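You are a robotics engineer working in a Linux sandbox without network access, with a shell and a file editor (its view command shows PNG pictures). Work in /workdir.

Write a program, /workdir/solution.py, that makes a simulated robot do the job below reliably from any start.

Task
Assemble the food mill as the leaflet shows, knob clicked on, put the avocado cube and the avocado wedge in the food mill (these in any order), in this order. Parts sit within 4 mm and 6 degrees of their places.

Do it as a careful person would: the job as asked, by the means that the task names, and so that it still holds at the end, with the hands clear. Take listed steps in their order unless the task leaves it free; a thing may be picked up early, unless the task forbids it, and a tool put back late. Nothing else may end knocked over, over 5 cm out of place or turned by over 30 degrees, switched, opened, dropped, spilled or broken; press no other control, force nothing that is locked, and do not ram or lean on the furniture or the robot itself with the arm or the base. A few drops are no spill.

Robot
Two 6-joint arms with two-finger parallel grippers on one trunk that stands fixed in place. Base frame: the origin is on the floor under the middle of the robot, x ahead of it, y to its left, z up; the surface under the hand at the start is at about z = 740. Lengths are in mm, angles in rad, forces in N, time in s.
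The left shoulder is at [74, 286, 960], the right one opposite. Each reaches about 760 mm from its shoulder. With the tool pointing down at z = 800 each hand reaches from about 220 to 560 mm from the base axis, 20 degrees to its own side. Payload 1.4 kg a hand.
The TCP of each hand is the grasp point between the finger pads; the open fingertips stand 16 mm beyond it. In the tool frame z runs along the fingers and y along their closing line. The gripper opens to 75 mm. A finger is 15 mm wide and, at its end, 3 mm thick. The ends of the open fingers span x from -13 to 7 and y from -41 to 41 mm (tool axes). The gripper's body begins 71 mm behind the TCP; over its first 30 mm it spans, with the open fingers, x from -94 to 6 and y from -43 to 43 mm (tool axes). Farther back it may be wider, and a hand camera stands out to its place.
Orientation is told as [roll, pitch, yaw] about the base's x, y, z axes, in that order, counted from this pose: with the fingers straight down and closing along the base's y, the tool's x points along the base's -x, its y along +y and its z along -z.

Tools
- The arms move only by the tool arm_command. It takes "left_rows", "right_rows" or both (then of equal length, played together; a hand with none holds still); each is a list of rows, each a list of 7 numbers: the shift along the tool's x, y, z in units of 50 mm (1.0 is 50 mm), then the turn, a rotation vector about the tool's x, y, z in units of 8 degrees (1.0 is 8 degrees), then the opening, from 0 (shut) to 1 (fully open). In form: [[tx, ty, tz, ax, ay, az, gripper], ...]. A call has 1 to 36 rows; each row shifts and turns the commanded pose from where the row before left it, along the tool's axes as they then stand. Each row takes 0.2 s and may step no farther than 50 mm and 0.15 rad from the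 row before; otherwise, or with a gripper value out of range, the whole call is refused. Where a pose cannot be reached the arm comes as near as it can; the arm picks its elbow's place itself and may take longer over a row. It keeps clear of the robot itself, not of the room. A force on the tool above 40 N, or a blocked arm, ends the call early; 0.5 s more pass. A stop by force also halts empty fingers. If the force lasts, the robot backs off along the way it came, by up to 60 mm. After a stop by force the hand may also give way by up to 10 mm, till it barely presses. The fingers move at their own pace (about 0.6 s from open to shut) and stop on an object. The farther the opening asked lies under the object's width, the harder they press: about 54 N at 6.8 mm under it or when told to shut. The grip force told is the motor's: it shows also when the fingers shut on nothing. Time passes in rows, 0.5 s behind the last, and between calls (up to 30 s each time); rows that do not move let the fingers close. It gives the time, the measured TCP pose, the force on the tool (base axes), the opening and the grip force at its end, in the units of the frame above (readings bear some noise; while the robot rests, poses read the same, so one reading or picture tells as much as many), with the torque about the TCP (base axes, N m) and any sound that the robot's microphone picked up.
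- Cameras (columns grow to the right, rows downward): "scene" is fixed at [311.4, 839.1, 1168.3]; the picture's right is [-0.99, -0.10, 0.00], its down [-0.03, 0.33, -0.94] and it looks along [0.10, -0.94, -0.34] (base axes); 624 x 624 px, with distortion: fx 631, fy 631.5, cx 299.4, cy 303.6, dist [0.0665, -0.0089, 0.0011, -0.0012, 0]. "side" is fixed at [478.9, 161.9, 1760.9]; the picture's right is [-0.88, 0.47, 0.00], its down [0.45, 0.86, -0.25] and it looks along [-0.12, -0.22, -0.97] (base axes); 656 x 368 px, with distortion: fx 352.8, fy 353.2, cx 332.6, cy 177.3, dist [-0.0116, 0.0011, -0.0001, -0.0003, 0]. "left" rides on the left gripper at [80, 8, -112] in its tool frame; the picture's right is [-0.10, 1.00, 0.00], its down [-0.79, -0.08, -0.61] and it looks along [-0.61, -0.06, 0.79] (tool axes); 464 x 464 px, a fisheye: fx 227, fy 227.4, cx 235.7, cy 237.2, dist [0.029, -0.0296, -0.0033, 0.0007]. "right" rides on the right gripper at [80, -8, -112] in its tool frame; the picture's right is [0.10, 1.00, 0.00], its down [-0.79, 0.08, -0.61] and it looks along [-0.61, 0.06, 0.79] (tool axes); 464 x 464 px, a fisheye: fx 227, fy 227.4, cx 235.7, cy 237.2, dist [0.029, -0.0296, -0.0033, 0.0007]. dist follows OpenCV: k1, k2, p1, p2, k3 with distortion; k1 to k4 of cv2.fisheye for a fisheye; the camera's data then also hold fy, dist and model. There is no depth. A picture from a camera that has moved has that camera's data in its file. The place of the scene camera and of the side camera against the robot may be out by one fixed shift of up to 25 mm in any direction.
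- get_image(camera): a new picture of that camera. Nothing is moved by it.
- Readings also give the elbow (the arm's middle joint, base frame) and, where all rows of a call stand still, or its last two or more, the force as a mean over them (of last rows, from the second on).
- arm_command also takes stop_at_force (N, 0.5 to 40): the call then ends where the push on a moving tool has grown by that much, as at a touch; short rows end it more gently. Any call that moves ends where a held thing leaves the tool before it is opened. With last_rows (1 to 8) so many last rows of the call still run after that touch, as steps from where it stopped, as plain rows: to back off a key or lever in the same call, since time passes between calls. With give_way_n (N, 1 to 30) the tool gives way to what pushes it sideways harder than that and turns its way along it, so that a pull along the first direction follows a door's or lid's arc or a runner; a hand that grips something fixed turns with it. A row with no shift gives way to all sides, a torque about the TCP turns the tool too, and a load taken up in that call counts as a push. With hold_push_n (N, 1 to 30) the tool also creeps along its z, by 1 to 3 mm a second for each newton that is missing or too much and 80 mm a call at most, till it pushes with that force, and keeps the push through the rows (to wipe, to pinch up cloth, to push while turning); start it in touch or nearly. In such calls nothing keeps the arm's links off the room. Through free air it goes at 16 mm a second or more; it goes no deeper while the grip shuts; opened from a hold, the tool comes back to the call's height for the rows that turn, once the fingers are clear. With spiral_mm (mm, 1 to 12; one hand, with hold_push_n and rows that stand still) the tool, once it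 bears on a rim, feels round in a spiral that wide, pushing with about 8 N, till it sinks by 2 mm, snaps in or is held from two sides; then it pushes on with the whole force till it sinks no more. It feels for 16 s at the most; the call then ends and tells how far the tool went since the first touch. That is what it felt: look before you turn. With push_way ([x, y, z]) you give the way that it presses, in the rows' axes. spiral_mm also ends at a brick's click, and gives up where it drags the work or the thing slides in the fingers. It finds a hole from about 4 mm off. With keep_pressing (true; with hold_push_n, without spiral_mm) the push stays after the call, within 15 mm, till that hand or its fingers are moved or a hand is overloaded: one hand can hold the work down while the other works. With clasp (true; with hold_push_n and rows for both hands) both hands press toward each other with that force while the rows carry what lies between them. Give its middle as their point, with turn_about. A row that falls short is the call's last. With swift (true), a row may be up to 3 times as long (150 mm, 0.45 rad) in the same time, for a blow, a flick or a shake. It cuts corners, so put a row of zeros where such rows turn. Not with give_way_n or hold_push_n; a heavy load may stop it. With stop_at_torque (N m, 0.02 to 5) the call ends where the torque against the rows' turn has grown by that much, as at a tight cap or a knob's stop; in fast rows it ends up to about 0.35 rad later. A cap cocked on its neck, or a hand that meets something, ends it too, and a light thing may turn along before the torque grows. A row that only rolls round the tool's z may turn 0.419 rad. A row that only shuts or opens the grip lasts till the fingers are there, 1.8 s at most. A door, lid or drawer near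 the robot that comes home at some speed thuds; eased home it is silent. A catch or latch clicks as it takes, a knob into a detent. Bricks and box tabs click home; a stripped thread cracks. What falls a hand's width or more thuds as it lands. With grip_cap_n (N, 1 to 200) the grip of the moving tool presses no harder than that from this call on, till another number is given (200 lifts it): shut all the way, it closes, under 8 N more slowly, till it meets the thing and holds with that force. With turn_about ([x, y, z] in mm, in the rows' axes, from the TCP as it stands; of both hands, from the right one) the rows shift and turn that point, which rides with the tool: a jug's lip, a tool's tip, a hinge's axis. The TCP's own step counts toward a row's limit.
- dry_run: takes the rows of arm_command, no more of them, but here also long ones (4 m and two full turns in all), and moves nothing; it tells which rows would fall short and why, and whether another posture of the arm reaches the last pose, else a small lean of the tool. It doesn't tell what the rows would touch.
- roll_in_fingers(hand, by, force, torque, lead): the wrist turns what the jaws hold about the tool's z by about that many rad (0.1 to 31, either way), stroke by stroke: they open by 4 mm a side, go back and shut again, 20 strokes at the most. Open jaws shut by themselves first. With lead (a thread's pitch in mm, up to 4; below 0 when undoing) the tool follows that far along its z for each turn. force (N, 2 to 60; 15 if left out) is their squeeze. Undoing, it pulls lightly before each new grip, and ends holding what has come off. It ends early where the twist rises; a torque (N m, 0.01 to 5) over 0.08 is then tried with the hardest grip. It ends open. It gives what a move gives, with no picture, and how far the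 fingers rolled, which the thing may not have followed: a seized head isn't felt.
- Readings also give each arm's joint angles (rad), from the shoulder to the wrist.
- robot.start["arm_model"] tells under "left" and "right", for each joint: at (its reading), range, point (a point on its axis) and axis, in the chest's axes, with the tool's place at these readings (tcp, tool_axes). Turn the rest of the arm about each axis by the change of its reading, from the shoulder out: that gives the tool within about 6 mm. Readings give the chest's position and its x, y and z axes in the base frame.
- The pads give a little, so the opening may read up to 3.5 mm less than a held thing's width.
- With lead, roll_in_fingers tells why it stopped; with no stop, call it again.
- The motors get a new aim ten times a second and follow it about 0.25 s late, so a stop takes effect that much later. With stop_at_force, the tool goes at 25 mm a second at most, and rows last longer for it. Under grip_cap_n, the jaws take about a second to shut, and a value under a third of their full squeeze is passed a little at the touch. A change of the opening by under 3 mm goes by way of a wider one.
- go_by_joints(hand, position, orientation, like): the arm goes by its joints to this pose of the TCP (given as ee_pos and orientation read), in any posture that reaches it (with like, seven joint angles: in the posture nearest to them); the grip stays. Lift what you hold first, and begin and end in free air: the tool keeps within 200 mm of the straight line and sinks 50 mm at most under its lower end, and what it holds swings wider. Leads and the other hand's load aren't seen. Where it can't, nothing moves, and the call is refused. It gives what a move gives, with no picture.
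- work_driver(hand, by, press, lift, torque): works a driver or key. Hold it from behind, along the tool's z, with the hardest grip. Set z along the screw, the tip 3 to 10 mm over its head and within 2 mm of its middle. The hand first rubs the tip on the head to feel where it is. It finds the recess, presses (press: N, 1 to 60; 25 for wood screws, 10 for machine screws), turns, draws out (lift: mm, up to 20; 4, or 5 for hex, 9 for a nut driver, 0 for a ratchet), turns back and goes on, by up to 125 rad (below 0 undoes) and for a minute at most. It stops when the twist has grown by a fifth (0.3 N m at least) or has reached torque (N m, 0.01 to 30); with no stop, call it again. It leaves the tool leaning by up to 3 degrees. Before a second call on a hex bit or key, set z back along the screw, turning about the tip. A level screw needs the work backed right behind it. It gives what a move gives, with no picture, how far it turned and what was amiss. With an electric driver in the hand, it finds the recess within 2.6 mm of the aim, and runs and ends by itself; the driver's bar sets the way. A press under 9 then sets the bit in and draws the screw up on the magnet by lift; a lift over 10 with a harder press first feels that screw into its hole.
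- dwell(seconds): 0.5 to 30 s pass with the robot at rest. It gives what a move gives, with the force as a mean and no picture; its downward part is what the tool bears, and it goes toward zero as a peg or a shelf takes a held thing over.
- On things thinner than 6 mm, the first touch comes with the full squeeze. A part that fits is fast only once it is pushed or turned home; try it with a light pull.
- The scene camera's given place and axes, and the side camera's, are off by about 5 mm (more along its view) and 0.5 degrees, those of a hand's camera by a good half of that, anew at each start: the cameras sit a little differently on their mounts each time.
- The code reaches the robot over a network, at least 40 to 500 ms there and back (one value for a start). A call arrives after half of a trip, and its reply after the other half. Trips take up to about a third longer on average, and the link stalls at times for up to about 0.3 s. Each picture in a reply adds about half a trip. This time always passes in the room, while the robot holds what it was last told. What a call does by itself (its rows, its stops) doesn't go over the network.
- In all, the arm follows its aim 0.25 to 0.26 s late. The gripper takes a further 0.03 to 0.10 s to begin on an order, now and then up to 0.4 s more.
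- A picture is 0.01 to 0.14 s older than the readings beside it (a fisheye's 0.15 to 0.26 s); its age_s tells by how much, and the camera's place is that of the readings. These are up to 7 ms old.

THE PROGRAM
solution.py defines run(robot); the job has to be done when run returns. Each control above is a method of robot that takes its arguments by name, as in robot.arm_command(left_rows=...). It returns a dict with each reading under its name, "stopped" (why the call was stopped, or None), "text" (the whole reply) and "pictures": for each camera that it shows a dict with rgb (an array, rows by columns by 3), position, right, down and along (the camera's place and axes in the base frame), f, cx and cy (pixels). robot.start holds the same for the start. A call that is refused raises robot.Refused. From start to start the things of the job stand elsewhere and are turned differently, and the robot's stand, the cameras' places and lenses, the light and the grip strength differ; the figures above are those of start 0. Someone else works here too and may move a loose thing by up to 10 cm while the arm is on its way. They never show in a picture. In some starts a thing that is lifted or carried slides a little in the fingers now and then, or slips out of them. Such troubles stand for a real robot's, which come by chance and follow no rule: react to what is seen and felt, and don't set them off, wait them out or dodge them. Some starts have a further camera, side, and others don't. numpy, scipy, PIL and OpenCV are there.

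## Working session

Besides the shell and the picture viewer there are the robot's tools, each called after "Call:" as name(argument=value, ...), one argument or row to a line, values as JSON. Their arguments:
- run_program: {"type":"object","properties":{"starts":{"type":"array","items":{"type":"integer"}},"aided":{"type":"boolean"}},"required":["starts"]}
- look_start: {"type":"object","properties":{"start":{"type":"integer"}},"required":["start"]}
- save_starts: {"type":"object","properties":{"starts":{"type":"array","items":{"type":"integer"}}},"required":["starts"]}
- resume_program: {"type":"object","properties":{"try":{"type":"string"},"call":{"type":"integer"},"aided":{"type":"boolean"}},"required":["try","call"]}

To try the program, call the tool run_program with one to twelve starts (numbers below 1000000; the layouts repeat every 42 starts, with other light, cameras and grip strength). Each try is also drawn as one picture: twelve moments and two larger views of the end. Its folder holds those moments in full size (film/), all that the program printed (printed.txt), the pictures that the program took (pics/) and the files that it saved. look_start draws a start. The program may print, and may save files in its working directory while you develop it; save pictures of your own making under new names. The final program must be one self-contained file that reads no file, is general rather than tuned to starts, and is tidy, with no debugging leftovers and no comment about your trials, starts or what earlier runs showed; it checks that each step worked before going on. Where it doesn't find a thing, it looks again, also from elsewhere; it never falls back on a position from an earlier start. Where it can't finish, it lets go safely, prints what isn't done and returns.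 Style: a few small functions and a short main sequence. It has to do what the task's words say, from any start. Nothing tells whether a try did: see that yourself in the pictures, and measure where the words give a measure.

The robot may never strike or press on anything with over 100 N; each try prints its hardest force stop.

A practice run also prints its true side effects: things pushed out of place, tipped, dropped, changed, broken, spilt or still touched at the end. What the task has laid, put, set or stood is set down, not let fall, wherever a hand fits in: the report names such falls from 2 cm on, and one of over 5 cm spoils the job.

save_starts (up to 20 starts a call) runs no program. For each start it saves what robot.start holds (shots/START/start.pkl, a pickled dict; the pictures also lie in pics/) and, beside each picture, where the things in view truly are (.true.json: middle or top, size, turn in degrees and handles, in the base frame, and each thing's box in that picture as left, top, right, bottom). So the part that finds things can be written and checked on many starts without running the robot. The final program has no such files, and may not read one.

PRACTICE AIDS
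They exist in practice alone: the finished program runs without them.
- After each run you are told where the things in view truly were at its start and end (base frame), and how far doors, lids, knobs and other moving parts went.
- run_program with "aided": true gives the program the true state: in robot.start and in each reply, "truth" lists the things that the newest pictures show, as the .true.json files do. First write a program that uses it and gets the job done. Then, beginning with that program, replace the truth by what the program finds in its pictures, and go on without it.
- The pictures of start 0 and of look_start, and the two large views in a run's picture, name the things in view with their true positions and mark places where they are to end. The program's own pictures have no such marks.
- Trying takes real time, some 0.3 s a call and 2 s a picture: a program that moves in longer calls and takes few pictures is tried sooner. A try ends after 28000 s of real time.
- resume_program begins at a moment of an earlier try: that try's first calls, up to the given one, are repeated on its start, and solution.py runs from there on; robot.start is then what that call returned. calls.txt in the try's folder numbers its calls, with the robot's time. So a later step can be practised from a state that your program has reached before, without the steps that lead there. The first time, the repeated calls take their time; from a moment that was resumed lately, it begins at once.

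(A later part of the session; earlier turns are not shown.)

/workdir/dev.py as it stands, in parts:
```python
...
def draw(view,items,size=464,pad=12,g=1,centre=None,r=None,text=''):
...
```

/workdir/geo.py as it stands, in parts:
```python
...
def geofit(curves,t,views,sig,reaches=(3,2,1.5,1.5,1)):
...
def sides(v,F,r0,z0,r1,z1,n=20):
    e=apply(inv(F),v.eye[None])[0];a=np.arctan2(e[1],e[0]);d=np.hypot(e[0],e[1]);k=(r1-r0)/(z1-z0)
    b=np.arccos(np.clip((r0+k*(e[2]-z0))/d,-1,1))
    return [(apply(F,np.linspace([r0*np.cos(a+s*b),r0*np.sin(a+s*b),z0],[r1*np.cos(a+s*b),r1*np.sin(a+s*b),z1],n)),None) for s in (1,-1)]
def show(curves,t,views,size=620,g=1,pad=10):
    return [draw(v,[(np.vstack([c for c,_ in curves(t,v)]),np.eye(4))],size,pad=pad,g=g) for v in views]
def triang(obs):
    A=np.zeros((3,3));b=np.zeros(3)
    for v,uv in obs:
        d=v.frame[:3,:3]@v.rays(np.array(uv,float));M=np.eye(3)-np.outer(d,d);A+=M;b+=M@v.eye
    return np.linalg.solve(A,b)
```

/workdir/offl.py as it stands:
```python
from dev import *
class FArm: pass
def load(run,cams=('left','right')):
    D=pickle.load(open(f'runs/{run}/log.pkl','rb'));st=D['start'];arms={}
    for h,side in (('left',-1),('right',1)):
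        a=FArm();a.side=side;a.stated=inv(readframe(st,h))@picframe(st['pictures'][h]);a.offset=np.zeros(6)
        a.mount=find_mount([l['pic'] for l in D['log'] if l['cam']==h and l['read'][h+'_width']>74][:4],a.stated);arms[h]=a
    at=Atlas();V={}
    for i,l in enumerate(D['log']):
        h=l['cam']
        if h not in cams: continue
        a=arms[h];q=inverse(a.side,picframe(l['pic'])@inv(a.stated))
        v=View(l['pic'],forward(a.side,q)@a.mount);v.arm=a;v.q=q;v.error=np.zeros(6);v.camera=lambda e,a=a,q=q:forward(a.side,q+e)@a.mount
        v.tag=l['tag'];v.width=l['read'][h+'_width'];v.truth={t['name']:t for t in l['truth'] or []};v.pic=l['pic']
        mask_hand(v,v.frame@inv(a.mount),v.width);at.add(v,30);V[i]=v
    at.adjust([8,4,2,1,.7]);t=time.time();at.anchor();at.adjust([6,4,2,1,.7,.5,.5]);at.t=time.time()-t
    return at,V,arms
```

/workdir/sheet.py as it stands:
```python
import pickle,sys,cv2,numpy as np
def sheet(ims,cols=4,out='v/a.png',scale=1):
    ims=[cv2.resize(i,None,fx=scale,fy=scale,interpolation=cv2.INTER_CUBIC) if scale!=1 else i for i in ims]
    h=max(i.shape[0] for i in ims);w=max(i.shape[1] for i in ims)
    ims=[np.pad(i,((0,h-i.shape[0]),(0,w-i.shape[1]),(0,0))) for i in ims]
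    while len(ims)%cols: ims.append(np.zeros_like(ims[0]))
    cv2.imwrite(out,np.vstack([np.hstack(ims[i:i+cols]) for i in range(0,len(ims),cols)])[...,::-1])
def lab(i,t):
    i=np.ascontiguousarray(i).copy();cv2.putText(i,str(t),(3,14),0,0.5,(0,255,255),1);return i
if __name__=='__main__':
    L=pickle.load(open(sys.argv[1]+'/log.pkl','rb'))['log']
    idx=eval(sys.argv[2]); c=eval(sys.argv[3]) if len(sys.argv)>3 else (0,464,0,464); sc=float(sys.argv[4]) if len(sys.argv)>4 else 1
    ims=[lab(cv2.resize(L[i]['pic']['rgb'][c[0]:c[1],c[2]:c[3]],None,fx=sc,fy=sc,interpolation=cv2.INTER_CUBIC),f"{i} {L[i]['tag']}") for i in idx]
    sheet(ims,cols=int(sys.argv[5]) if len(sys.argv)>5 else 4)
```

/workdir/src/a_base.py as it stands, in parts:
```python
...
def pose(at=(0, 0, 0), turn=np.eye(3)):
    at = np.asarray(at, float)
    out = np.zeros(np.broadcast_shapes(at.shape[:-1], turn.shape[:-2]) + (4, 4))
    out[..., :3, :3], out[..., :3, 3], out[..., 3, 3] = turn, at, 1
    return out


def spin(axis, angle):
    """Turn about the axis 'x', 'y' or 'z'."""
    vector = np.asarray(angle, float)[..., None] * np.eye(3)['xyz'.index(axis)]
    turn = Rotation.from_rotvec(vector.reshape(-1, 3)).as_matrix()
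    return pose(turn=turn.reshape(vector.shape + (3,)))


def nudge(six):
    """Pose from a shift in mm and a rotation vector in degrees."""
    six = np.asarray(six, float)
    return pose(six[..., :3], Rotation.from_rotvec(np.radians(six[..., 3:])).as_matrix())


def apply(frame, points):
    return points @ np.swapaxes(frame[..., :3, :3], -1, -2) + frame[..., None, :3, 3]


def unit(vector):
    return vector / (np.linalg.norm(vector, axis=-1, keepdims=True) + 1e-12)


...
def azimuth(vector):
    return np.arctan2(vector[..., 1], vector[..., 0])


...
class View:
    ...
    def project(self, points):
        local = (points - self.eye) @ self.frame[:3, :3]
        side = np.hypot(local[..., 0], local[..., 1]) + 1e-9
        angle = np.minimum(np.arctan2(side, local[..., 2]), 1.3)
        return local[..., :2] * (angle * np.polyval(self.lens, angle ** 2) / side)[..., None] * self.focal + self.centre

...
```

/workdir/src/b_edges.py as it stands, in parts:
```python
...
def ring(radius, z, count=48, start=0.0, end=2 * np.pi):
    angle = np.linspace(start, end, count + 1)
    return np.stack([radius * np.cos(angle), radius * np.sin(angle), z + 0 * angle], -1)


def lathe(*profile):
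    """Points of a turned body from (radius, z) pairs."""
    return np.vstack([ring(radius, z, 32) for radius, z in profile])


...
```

View /workdir/v/a.png

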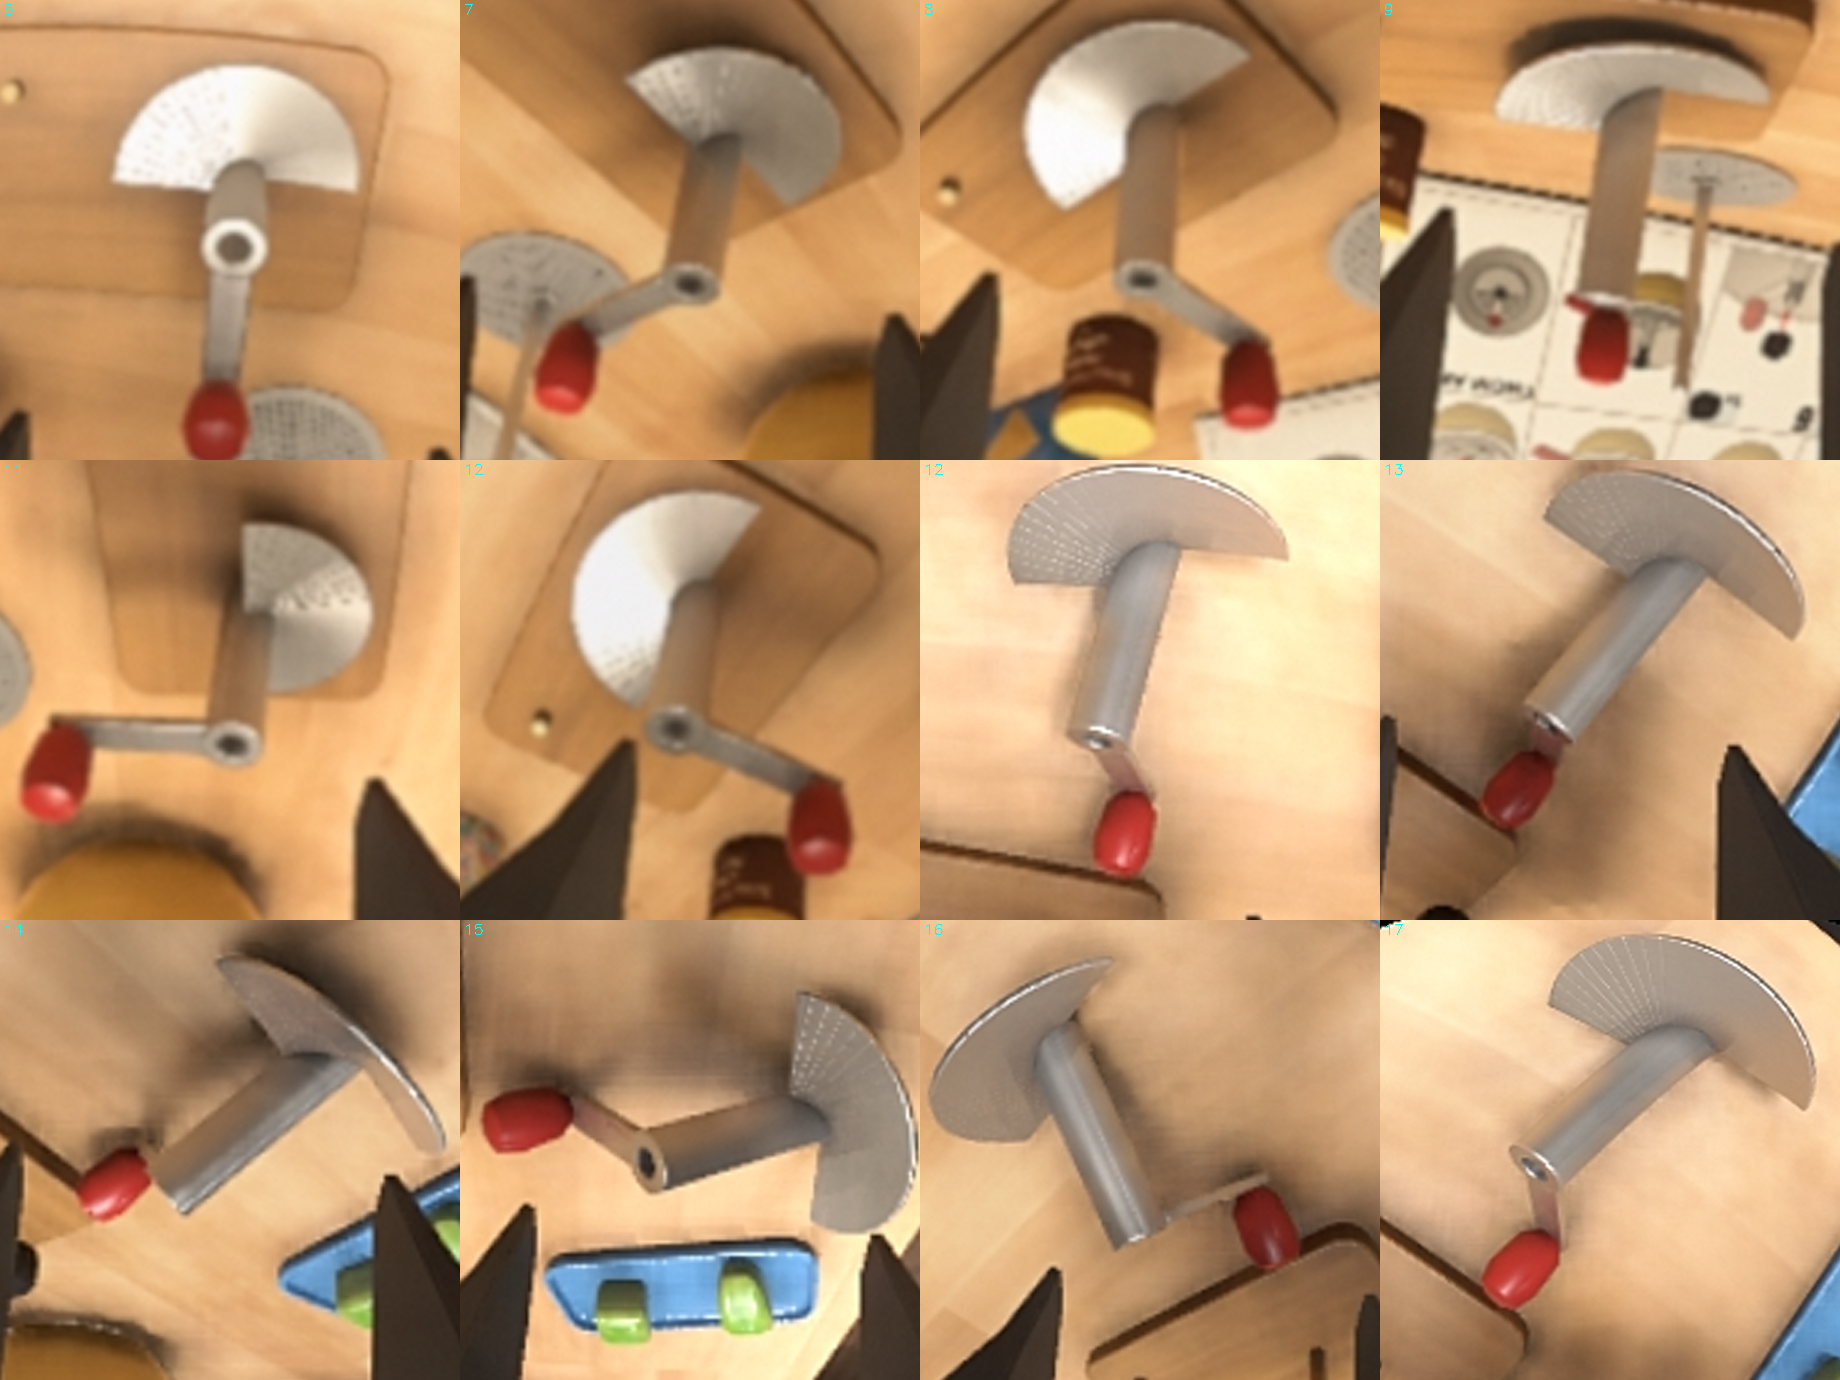

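```bash
cd /workdir; cat > t10.py <<'E'
from geo import *
at2,V2,arms2=load('006_start4')
vs=[V2[i] for i in range(12,17)]
F0=pose([343,-10,767])@spin('z',np.radians(33))@spin('y',np.radians(57))@pose([-8.5,0,-48.5])
# hand-picked pixels from the crops
def px(i,u,v_,P=np.array([346,-10,767.]),r=70,size=460):
    v=V2[i];c=v.project(P);rr=227*r/np.linalg.norm(P-v.eye);k=size/2/rr
    return v,(np.array([u,v_])-size/2)/k+c
top=triang([px(12,1099-920,740-460),px(13,1548-1380,722-460),px(15,648-460,1162-920),px(17,1532-1380,1164-920)])
c1=triang([px(12,1014-920,582-460),px(13,1546-1380,518-460),px(14,218,962-920),px(15,798-460,993-920),px(17,1549-1380,1006-920)])
c2=triang([px(12,1287-920,560-460),px(13,1795-1380,640-460),px(15,812-460,1222-920),px(16,1112-920,958-920),px(17,1806-1380,1110-920)])
g=triang([px(12,1125-920,833-460),px(13,1518-1380,790-460),px(14,114,1185-920),px(15,528-460,1120-920),px(16,1266-920,1228-920),px(17,1521-1380,1268-920)])
print(top,c1,c2,g)
print(apply(inv(F0),np.array([top,c1,c2,g])))
def model(t,v):
    F=F0@nudge(t[:6]);r,Rb,z1,z2,gr,rb,L=t[6:13];gz,gw,ge,gh=t[13:17]
    a=np.linspace(np.pi/2,1.5*np.pi,50);z=np.linspace(z1,z2,50)
    blade=np.c_[Rb*np.cos(a),Rb*np.sin(a),z]
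    C=[(apply(F,blade),None),(apply(F,np.linspace([0,12,z1],[0,Rb,z1],12)),None),(apply(F,np.linspace([0,-12,z2],[0,-Rb,z2],12)),None)]
    C+=sides(v,F,r,22,r,L-3,25)
    if apply(inv(F),v.eye[None])[0,2]>L+20: C+=[(apply(F,ring(r,L,24)),None),(apply(F,ring(rb,L,16)),None)]
    return C
E
python3 t10.py
```

```text
[358.06 -25.19 785.13] [318.   -52.43 740.92] [300.2   26.46 765.33] [396.62 -10.52 757.34]
[[ -4.33 -20.95  62.03]
 [  6.36 -21.97  -2.67]
 [  1.17  53.88  34.14]
 [ 40.94 -29.64  80.72]]
```

```bash
cd /workdir; cat >> t10.py <<'E'
m=(c1+c2)/2;z=unit(top-m);x=g-top;x=unit(x-z*(x@z));R=np.c_[x,np.cross(z,x),z]
F0=pose(top-70*z,R);print(apply(inv(F0),np.array([top,c1,c2,g])))
def gripshape(t):
    gr=t[10];gz,gw,ge,gh=t[13:17];s=np.linspace(-1,1,9)
    return lathe(*[(gw-(gw-ge)*k*k,gz+gh*k) for k in s])+[gr,0,0]
def model2(t,v):
    C=model(t,v);F=F0@nudge(t[:6]);P0=apply(F0@nudge(T[:6]),gripshape(T));h=cv2.convexHull(v.project(P0).astype(np.float32),returnPoints=False)[:,0]
    return C+[(apply(F,gripshape(t))[np.r_[h,h[0]]],None)]
T=np.array([0,0,0,0,0,0,8.5,41.5,16,1,50,4.7,70,84,8.5,5.5,13.])
for k in range(3):
    T,s=geofit(model2,T,vs+[V2[17]],[3,3,.01,3,3,3,1,1,5,5,3,1,3,3,1,1,2],(4,3,2,1.5,1));print(T,s)
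F=F0@nudge(T[:6]);print(F,np.degrees(np.arccos(F[2,2])))
sheet(show(model2,T,vs+[V2[17]]),3)
E
python3 t10.py
```

```text
[358.06 -25.19 785.13] [318.   -52.43 740.92] [300.2   26.46 765.33] [396.62 -10.52 757.34]
[[ -4.33 -20.95  62.03]
 [  6.36 -21.97  -2.67]
 [  1.17  53.88  34.14]
 [ 40.94 -29.64  80.72]]
[[ -0.     0.    70.  ]
 [ -0.37 -41.3   19.06]
 [  0.37  41.3    1.43]
 [ 47.81   0.    83.71]]
[ 0.47 -0.26 -0.   -0.2   0.05 -0.39  8.84 41.91 14.79  0.91 47.75  4.38 70.54 83.47  9.62  5.21 13.65] [0.34 0.25 0.01 0.26 0.39 0.28 0.07 0.26 0.58 0.46 0.46 0.25 0.15 0.35 0.21 0.33 0.16]
[ 0.52 -0.19 -0.   -0.14  0.   -0.33  8.84 41.99 14.16  1.35 47.62  4.32 70.53 83.46  9.76  5.12 13.67] [0.35 0.26 0.01 0.27 0.4  0.29 0.07 0.27 0.58 0.49 0.47 0.25 0.15 0.36 0.22 0.38 0.17]
[ 0.34 -0.25 -0.   -0.17  0.25 -0.3   8.85 41.54 10.1   2.51 47.42  4.36 70.5  83.66  9.79  5.04 13.71] [0.31 0.24 0.01 0.26 0.36 0.29 0.07 0.24 0.44 0.45 0.46 0.25 0.15 0.32 0.22 0.39 0.17]
[[  0.57  -0.05   0.82 300.91]
 [  0.36   0.91  -0.2  -10.99]
 [ -0.74   0.41   0.53 747.28]
 [  0.     0.     0.     1.  ]] 57.74812706988988
```

View /workdir/v/a.png

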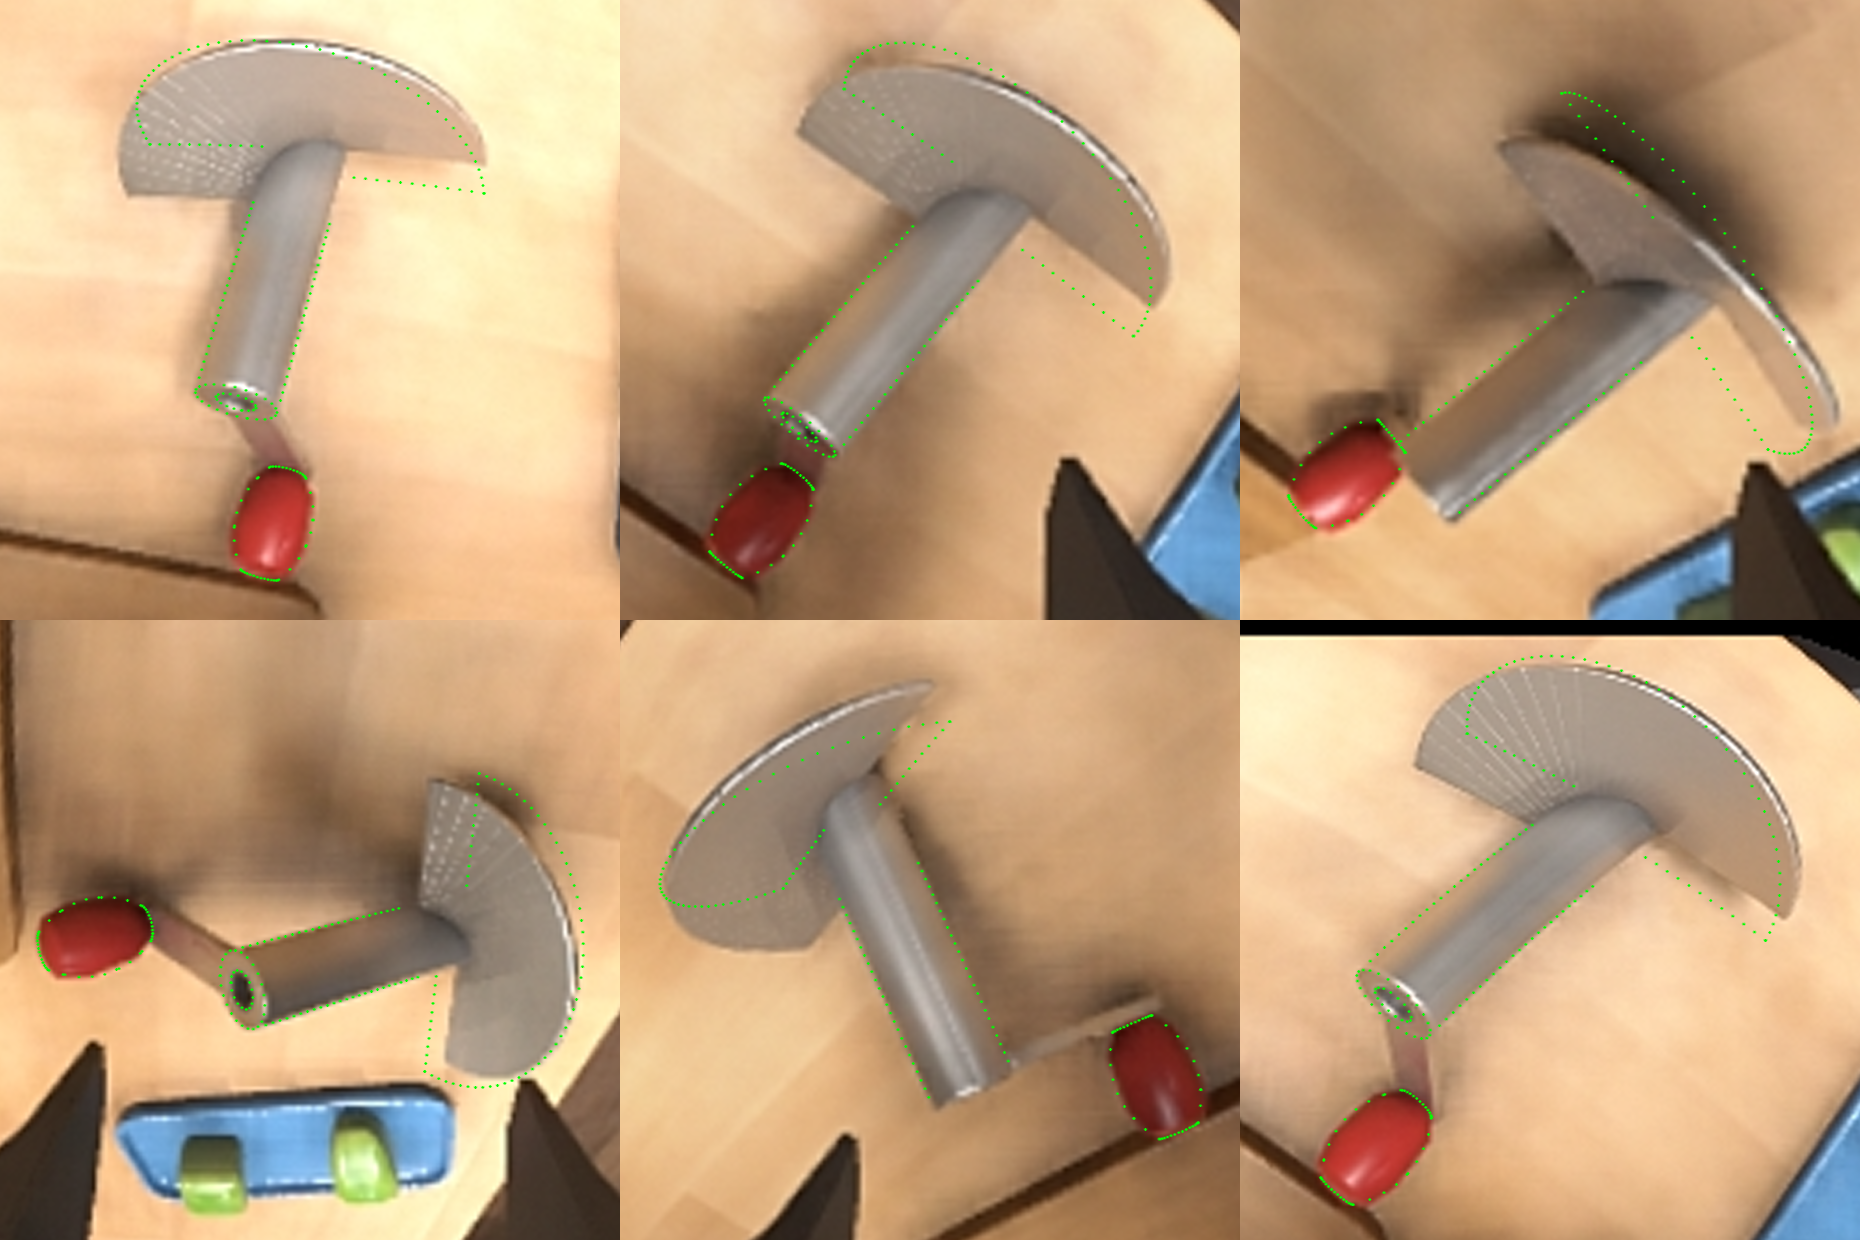

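```bash
cd /workdir; sed -i 's/8.5,41.5,16,1,50/8.5,41.5,1.5,19,48/' t10.py; cat >> t10.py <<'E'
at,V,arms=load('005_start2')
def crop(v,P,r,size=460,g=1,text=''):
    c=v.project(P);rr=227*r/np.linalg.norm(P-v.eye)
    return draw(v,[(np.zeros((0,3)),np.eye(4))],size,centre=c,r=rr,g=g,text=text)
ims=show(model2,T,vs[:4],size=460)
ims+=[crop(V2[i],np.array([472,14,761.]),24,text=i,g=.6) for i in (18,19,20)]+[crop(V2[i],np.array([494,-166,750.]),24,text=i) for i in (21,22,23,24)]+[crop(V2[i],np.array([585,-14,793.]),70,text=i) for i in (25,26,27,28)]+[crop(V[14],np.array([585,-140,840.]),25)]
sheet(ims,4)
E
python3 t10.py | tail -7
```

```text
[ 1.65 -0.63 -0.   -0.66 -1.47 -0.73  8.85 42.14  1.24 18.7  48.65  4.35 70.8  82.24  9.63  5.38 13.56] [0.18 0.16 0.01 0.19 0.23 0.24 0.08 0.13 0.2  0.18 0.43 0.24 0.17 0.23 0.21 0.33 0.17]
[ 1.92 -0.59 -0.   -0.86 -2.43 -1.03  8.87 42.38  1.02 18.75 49.72  4.37 71.12 81.4   9.74  5.31 13.59] [0.2  0.18 0.01 0.21 0.3  0.25 0.09 0.15 0.21 0.2  0.48 0.3  0.21 0.29 0.22 0.34 0.17]
[ 2.03 -0.6  -0.   -0.92 -2.85 -1.1   8.89 42.43  0.97 18.76 50.17  4.49 71.08 81.04  9.78  5.3  13.58] [0.2  0.18 0.01 0.2  0.29 0.25 0.09 0.15 0.21 0.21 0.47 0.3  0.21 0.28 0.22 0.35 0.17]
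[[  0.61  -0.05   0.79 301.9 ]
 [  0.34   0.92  -0.21 -10.69]
 [ -0.71   0.39   0.58 745.89]
 [  0.     0.     0.     1.  ]] 54.681479286873
```

View /workdir/v/a.png

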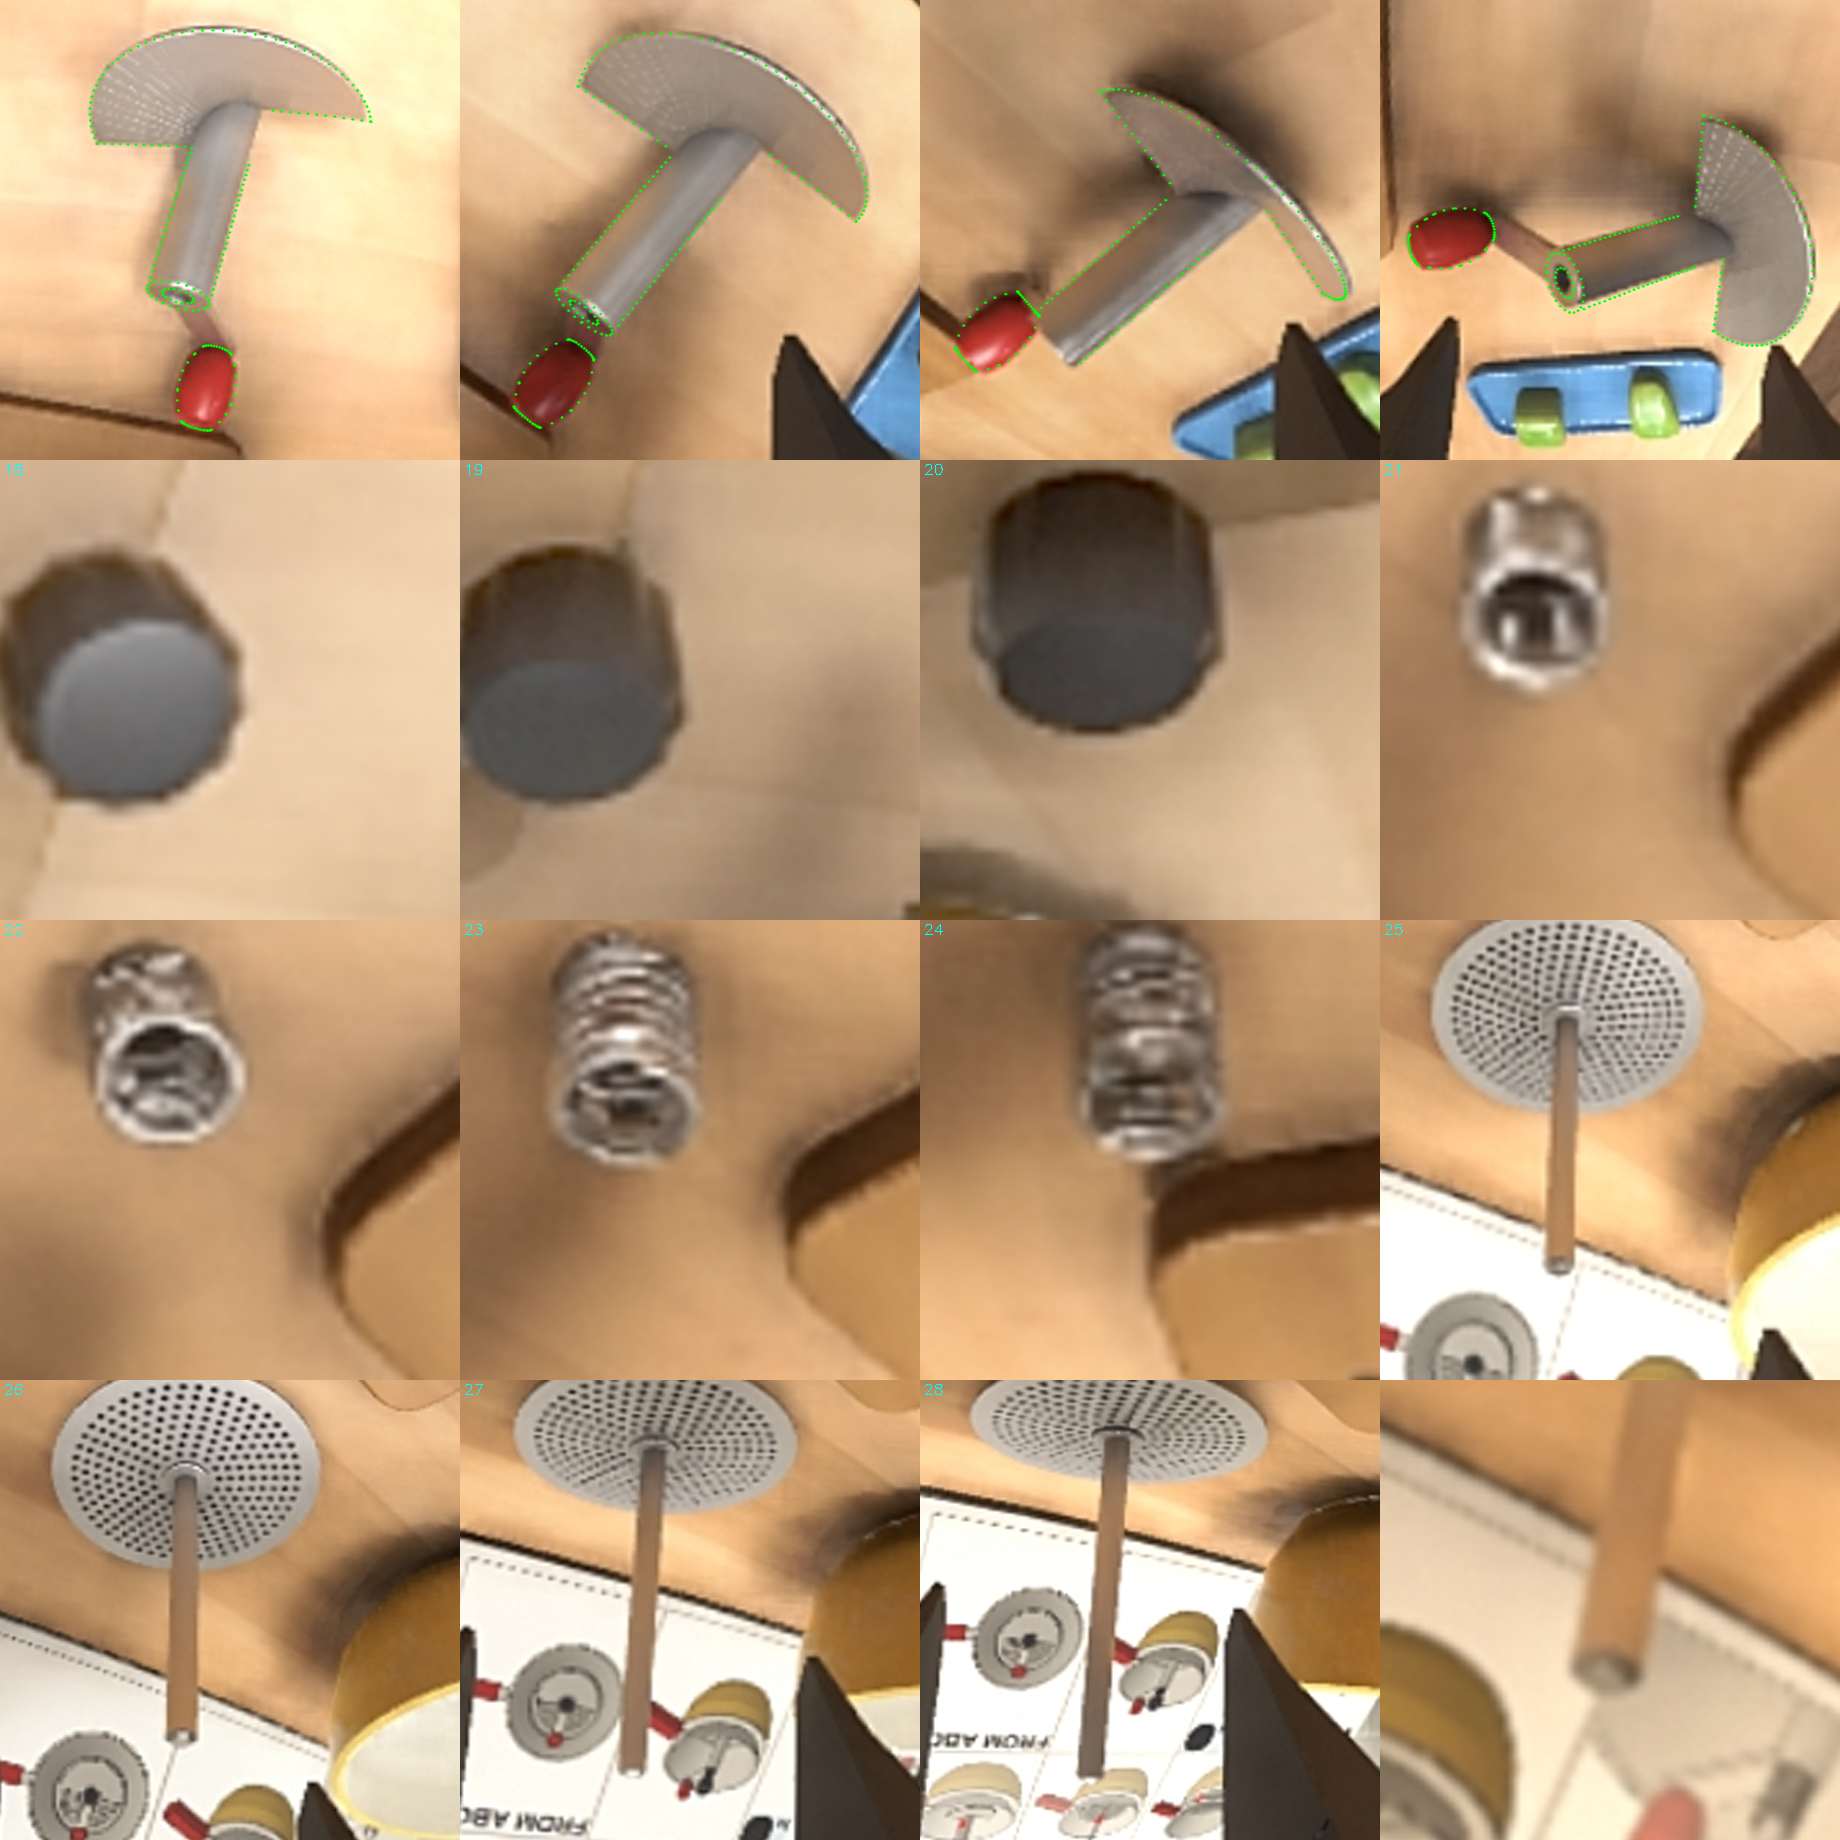

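```bash
cd /workdir; cat > t11.py <<'E'
from geo import *
at2,V2,arms2=load('006_start4')
vs=[V2[i] for i in (25,26,27,28)]
def disc(t,v):
    F=pose([t[0],t[1],t[2]])@nudge([0,0,0,t[6],t[7],0])
    return [(apply(F,ring(t[3],2,70)),None)]+sides(v,F,t[4],14,t[4],102,40)+[(apply(F,ring(t[4]*.8,t[5],12)),None)]
t,s=geofit(disc,[585,-14,740,44.5,3.8,106,0,0],vs,[5,5,3,1,1,3,1,1],(6,4,3,2,2,1.5,1));print(t,s)
ims=show(disc,t,vs,size=460)
vs=[V2[i] for i in (21,22,23,24)]
def spr(t,v):
    F=pose([t[0],t[1],t[2]]);a=azimuth(v.eye-F[:3,3])
    return [(apply(F,ring(t[3],t[5],20,a+1.5,a+4.8)),None),(apply(F,ring(t[4],t[5],20)),None),(apply(F,ring(t[3],0,14,a-1.3,a+1.3)),None)]+sides(v,F,t[3],1,t[3],19,12)
def px(i,u,v_,P,r,size=460):
    v=V2[i];c=v.project(np.array(P,float));rr=227*r/np.linalg.norm(P-v.eye);k=size/2/rr
    return v,(np.array([u,v_])-size/2)/k+c
P=[494,-166,750];top=triang([px(21,1535-1380,622-460,P,24),px(22,168,1080-920,P,24),px(23,626-460,1110-920,P,24),px(24,1152-920,1110-920,P,24)]);print(top)
t,s=geofit(spr,[*top[:2],top[2]-20,7.5,5.5,20],vs,[3,3,3,1,1,1],(2,1.5,1));print(t,s)
ims+=show(spr,t,vs,size=460)
sheet(ims,4)
E
python3 t11.py
```

```text
[583.66 -15.06 741.54  44.6    4.09 102.94   0.13   0.2 ] [0.58 0.53 0.49 0.38 0.17 0.63 0.34 0.43]
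[ 489.31 -178.84  756.6 ]
[ 489.41 -178.75  737.5     6.97    5.76   19.35] [0.2  0.26 0.58 0.12 0.16 0.49]
```

View /workdir/v/a.png

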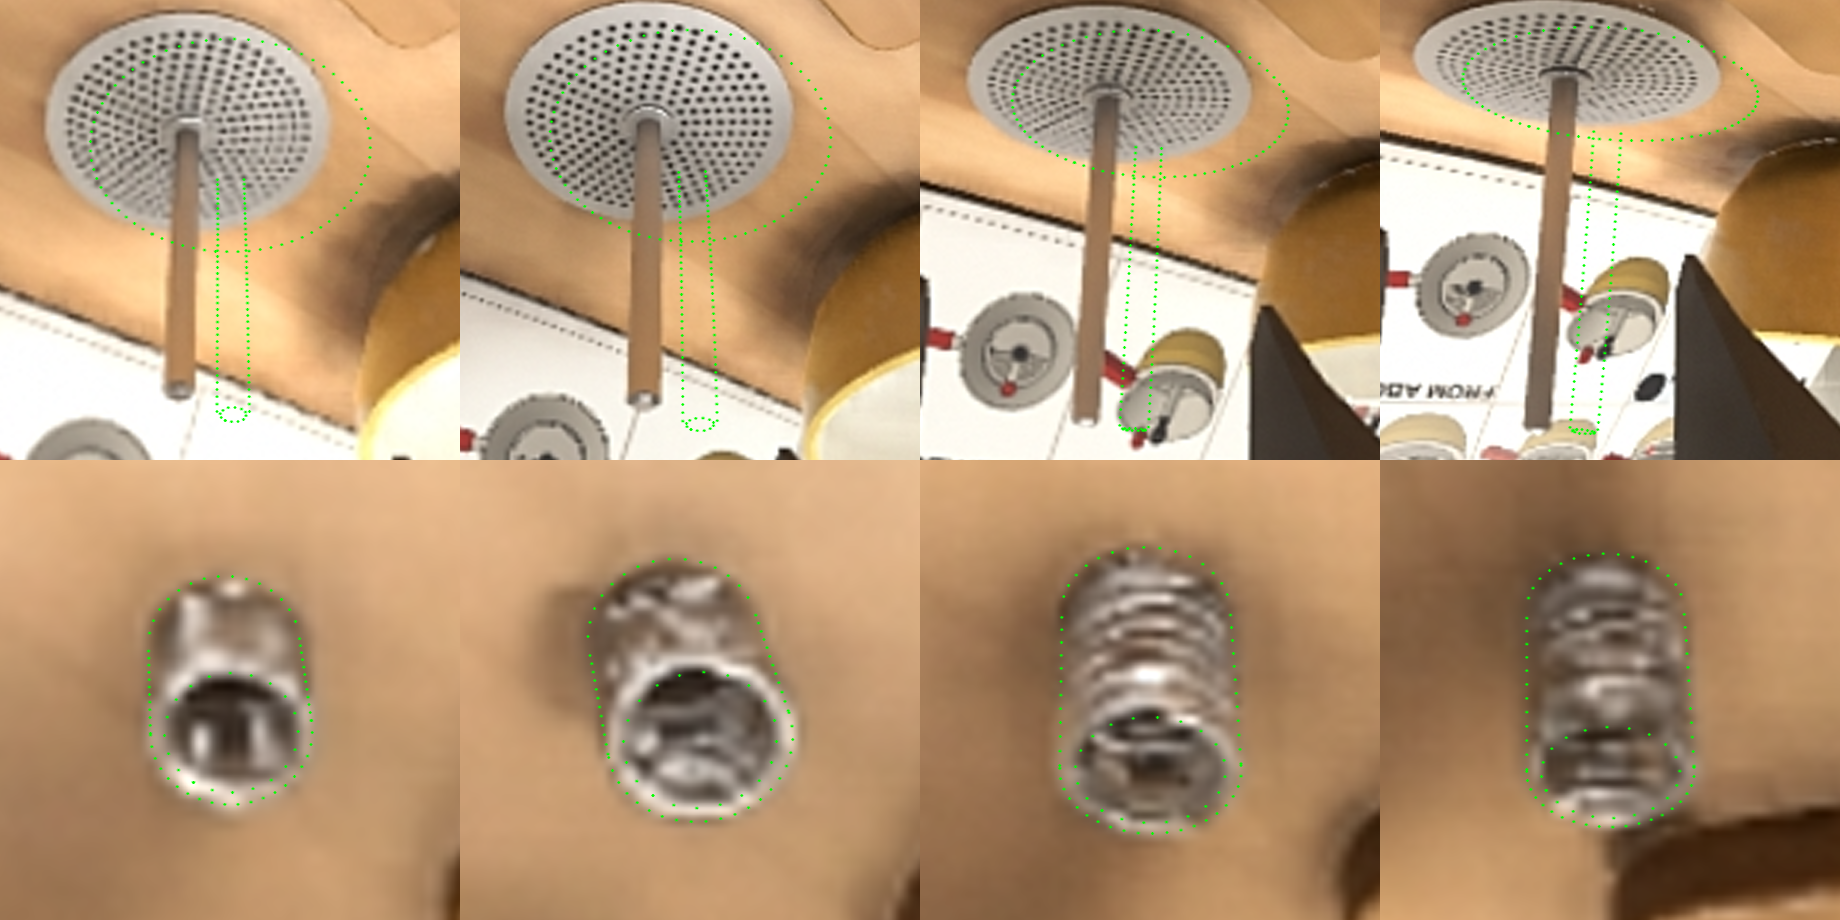

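```bash
cd /workdir; sed -i 's/\[585,-14,740,44.5/[580,-27,738,44.5/' t11.py; python3 t11.py; cat > t12.py <<'E'
from dev import *
ims=[]
for s,name in ((5,'lock knob'),(8,'lock knob'),(27,'lock knob'),(23,'coil spring')):
    st=pickle.load(open(f'shots/{s}/start.pkl','rb'))
    for cam in ('right','left','scene'):
        import os
        f=glob.glob(f'shots/{s}/pics/*{cam}.true.json')[0];T=json.load(open(f))
        T=T if isinstance(T,list) else T.get('things',T)
        t=[t for t in T if t['name']==name]
        if not t: continue
        t=t[0];b=t.get('box') or [v for k,v in t.items() if 'box' in k][0]
        c=np.array([b[0]+b[2],b[1]+b[3]])/2;k=300/44
        ims.append(lab(cv2.warpAffine((255*(st['pictures'][cam]['rgb']/255.)**.6).astype(np.uint8),np.array([[k,0,150-k*c[0]],[0,k,150-k*c[1]]]),(300,300),flags=cv2.INTER_CUBIC),f'{s} {cam}'))
    print(s,t)
sheet(ims,6,out='v/b.png')
E
python3 t12.py
```

```text
[581.35 -25.54 738.71  42.94   2.57 107.44   0.43  -0.04] [0.51 0.4  0.47 0.26 0.13 0.6  0.25 0.33]
[ 489.31 -178.84  756.6 ]
[ 489.41 -178.75  737.5     6.97    5.76   19.35] [0.2  0.26 0.58 0.12 0.16 0.49]
5 {'name': 'lock knob', 'centre': [279.0, -192.0, 752.0], 'size': [24.0, 24.0, 18.0], 'yaw': -165.0, 'tilt': 85, 'foot_top_z': [735.0, 768.0], 'box': [370, 338, 386, 352]}
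8 {'name': 'lock knob', 'centre': [310.0, -243.0, 752.0], 'size': [24.0, 24.0, 18.0], 'yaw': -112.0, 'tilt': 143, 'foot_top_z': [735.0, 770.0], 'box': [423, 336, 443, 354]}
27 {'name': 'lock knob', 'centre': [396.0, -279.0, 749.0], 'size': [24.0, 24.0, 18.0], 'yaw': -27.0, 'tilt': 180, 'foot_top_z': [740.0, 758.0], 'box': [347, 521, 375, 552]}Traceback (most recent call last):
  File "/workdir/t12.py", line 11, in <module>
    t=t[0];b=t.get('box') or [v for k,v in t.items() if 'box' in k][0]
                             ~~~~~~~~~~~~~~~~~~~~~~~~~~~~~~~~~~~~~~^^^
IndexError: list index out of range
```

View /workdir/v/b.png

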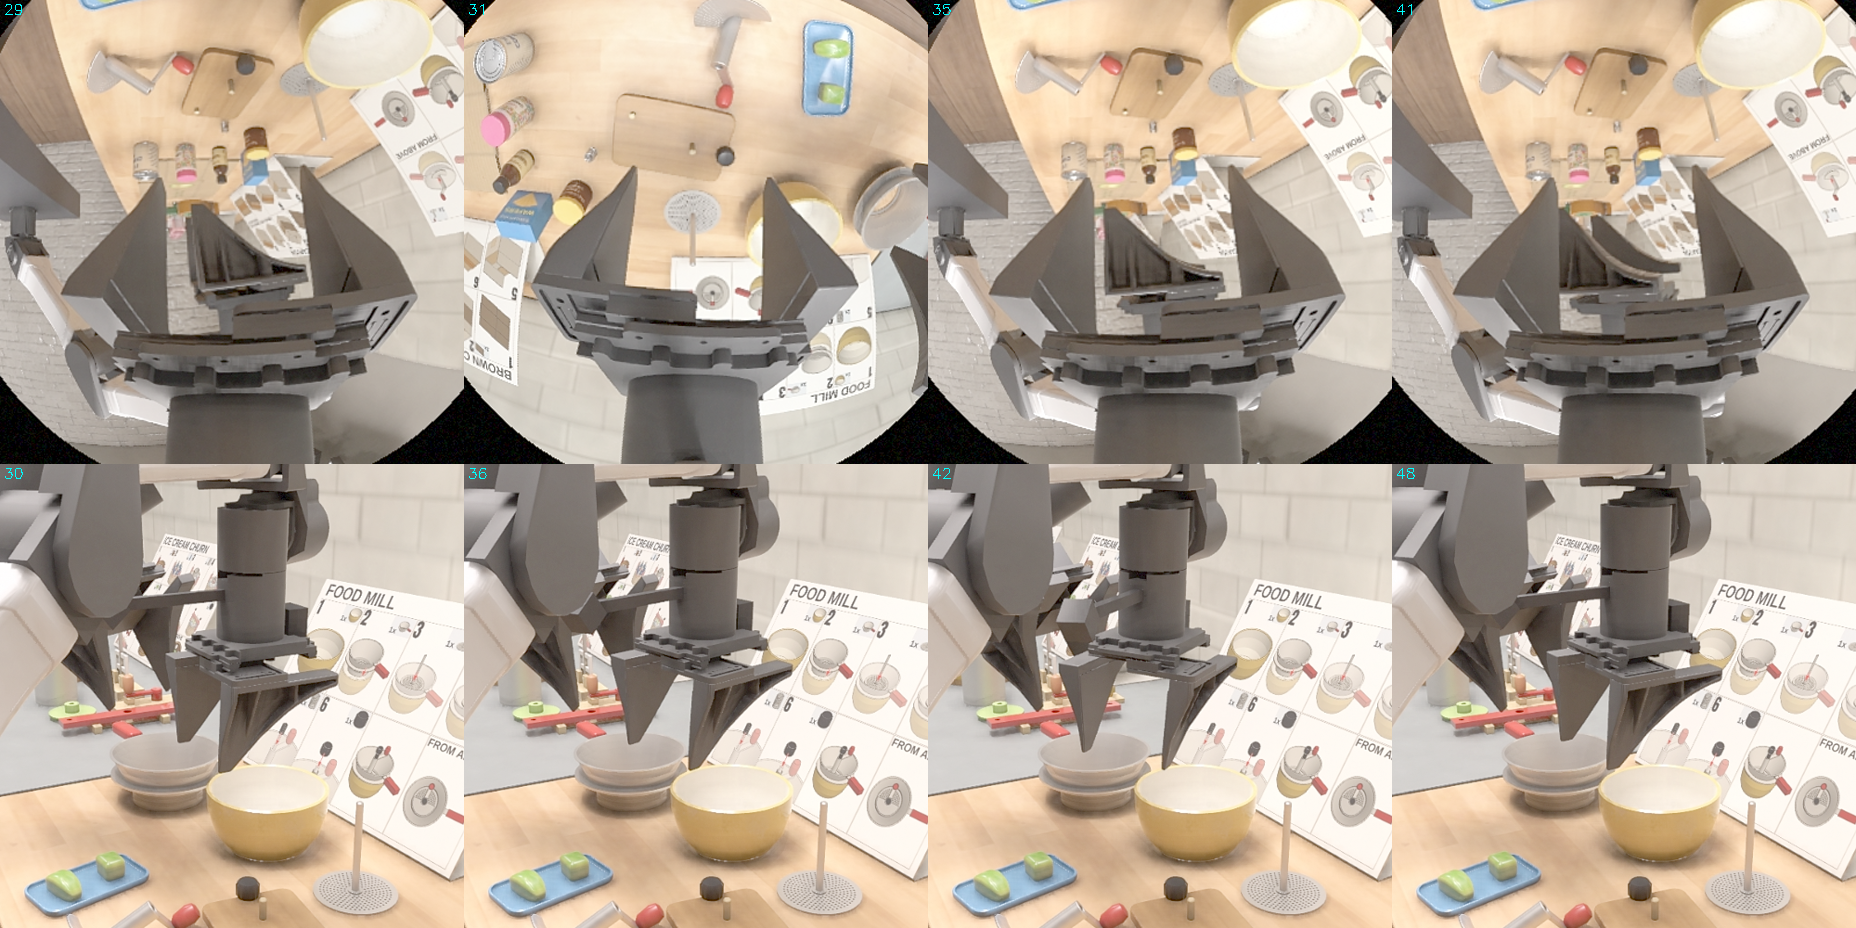

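```bash
cd /workdir; sed -i "s/t=t\[0\];b=.*/t=t[0];b=t.get('box')\n        if not b: continue/" t12.py; python3 t12.py >/dev/null; sed -i 's/\[580,-27,738,44.5,3.8,106,0,0\],vs,\[5,5,3,1,1,3,1,1\],(6,4,3,2,2,1.5,1))/[579,-28,738,44.5,3.8,106,0,0],vs,[5,5,3,.05,.03,.2,.1,.1],(6,4,3,2));t,s=geofit(disc,t,vs,[5,5,3,1,1,3,1,1],(2,1.5,1))/' t11.py; python3 t11.py | head -1
```

```text
[579.45 -25.91 740.51  44.95   3.52 105.32   0.02   0.31] [0.61 0.45 0.54 0.34 0.12 0.76 0.28 0.38]
```

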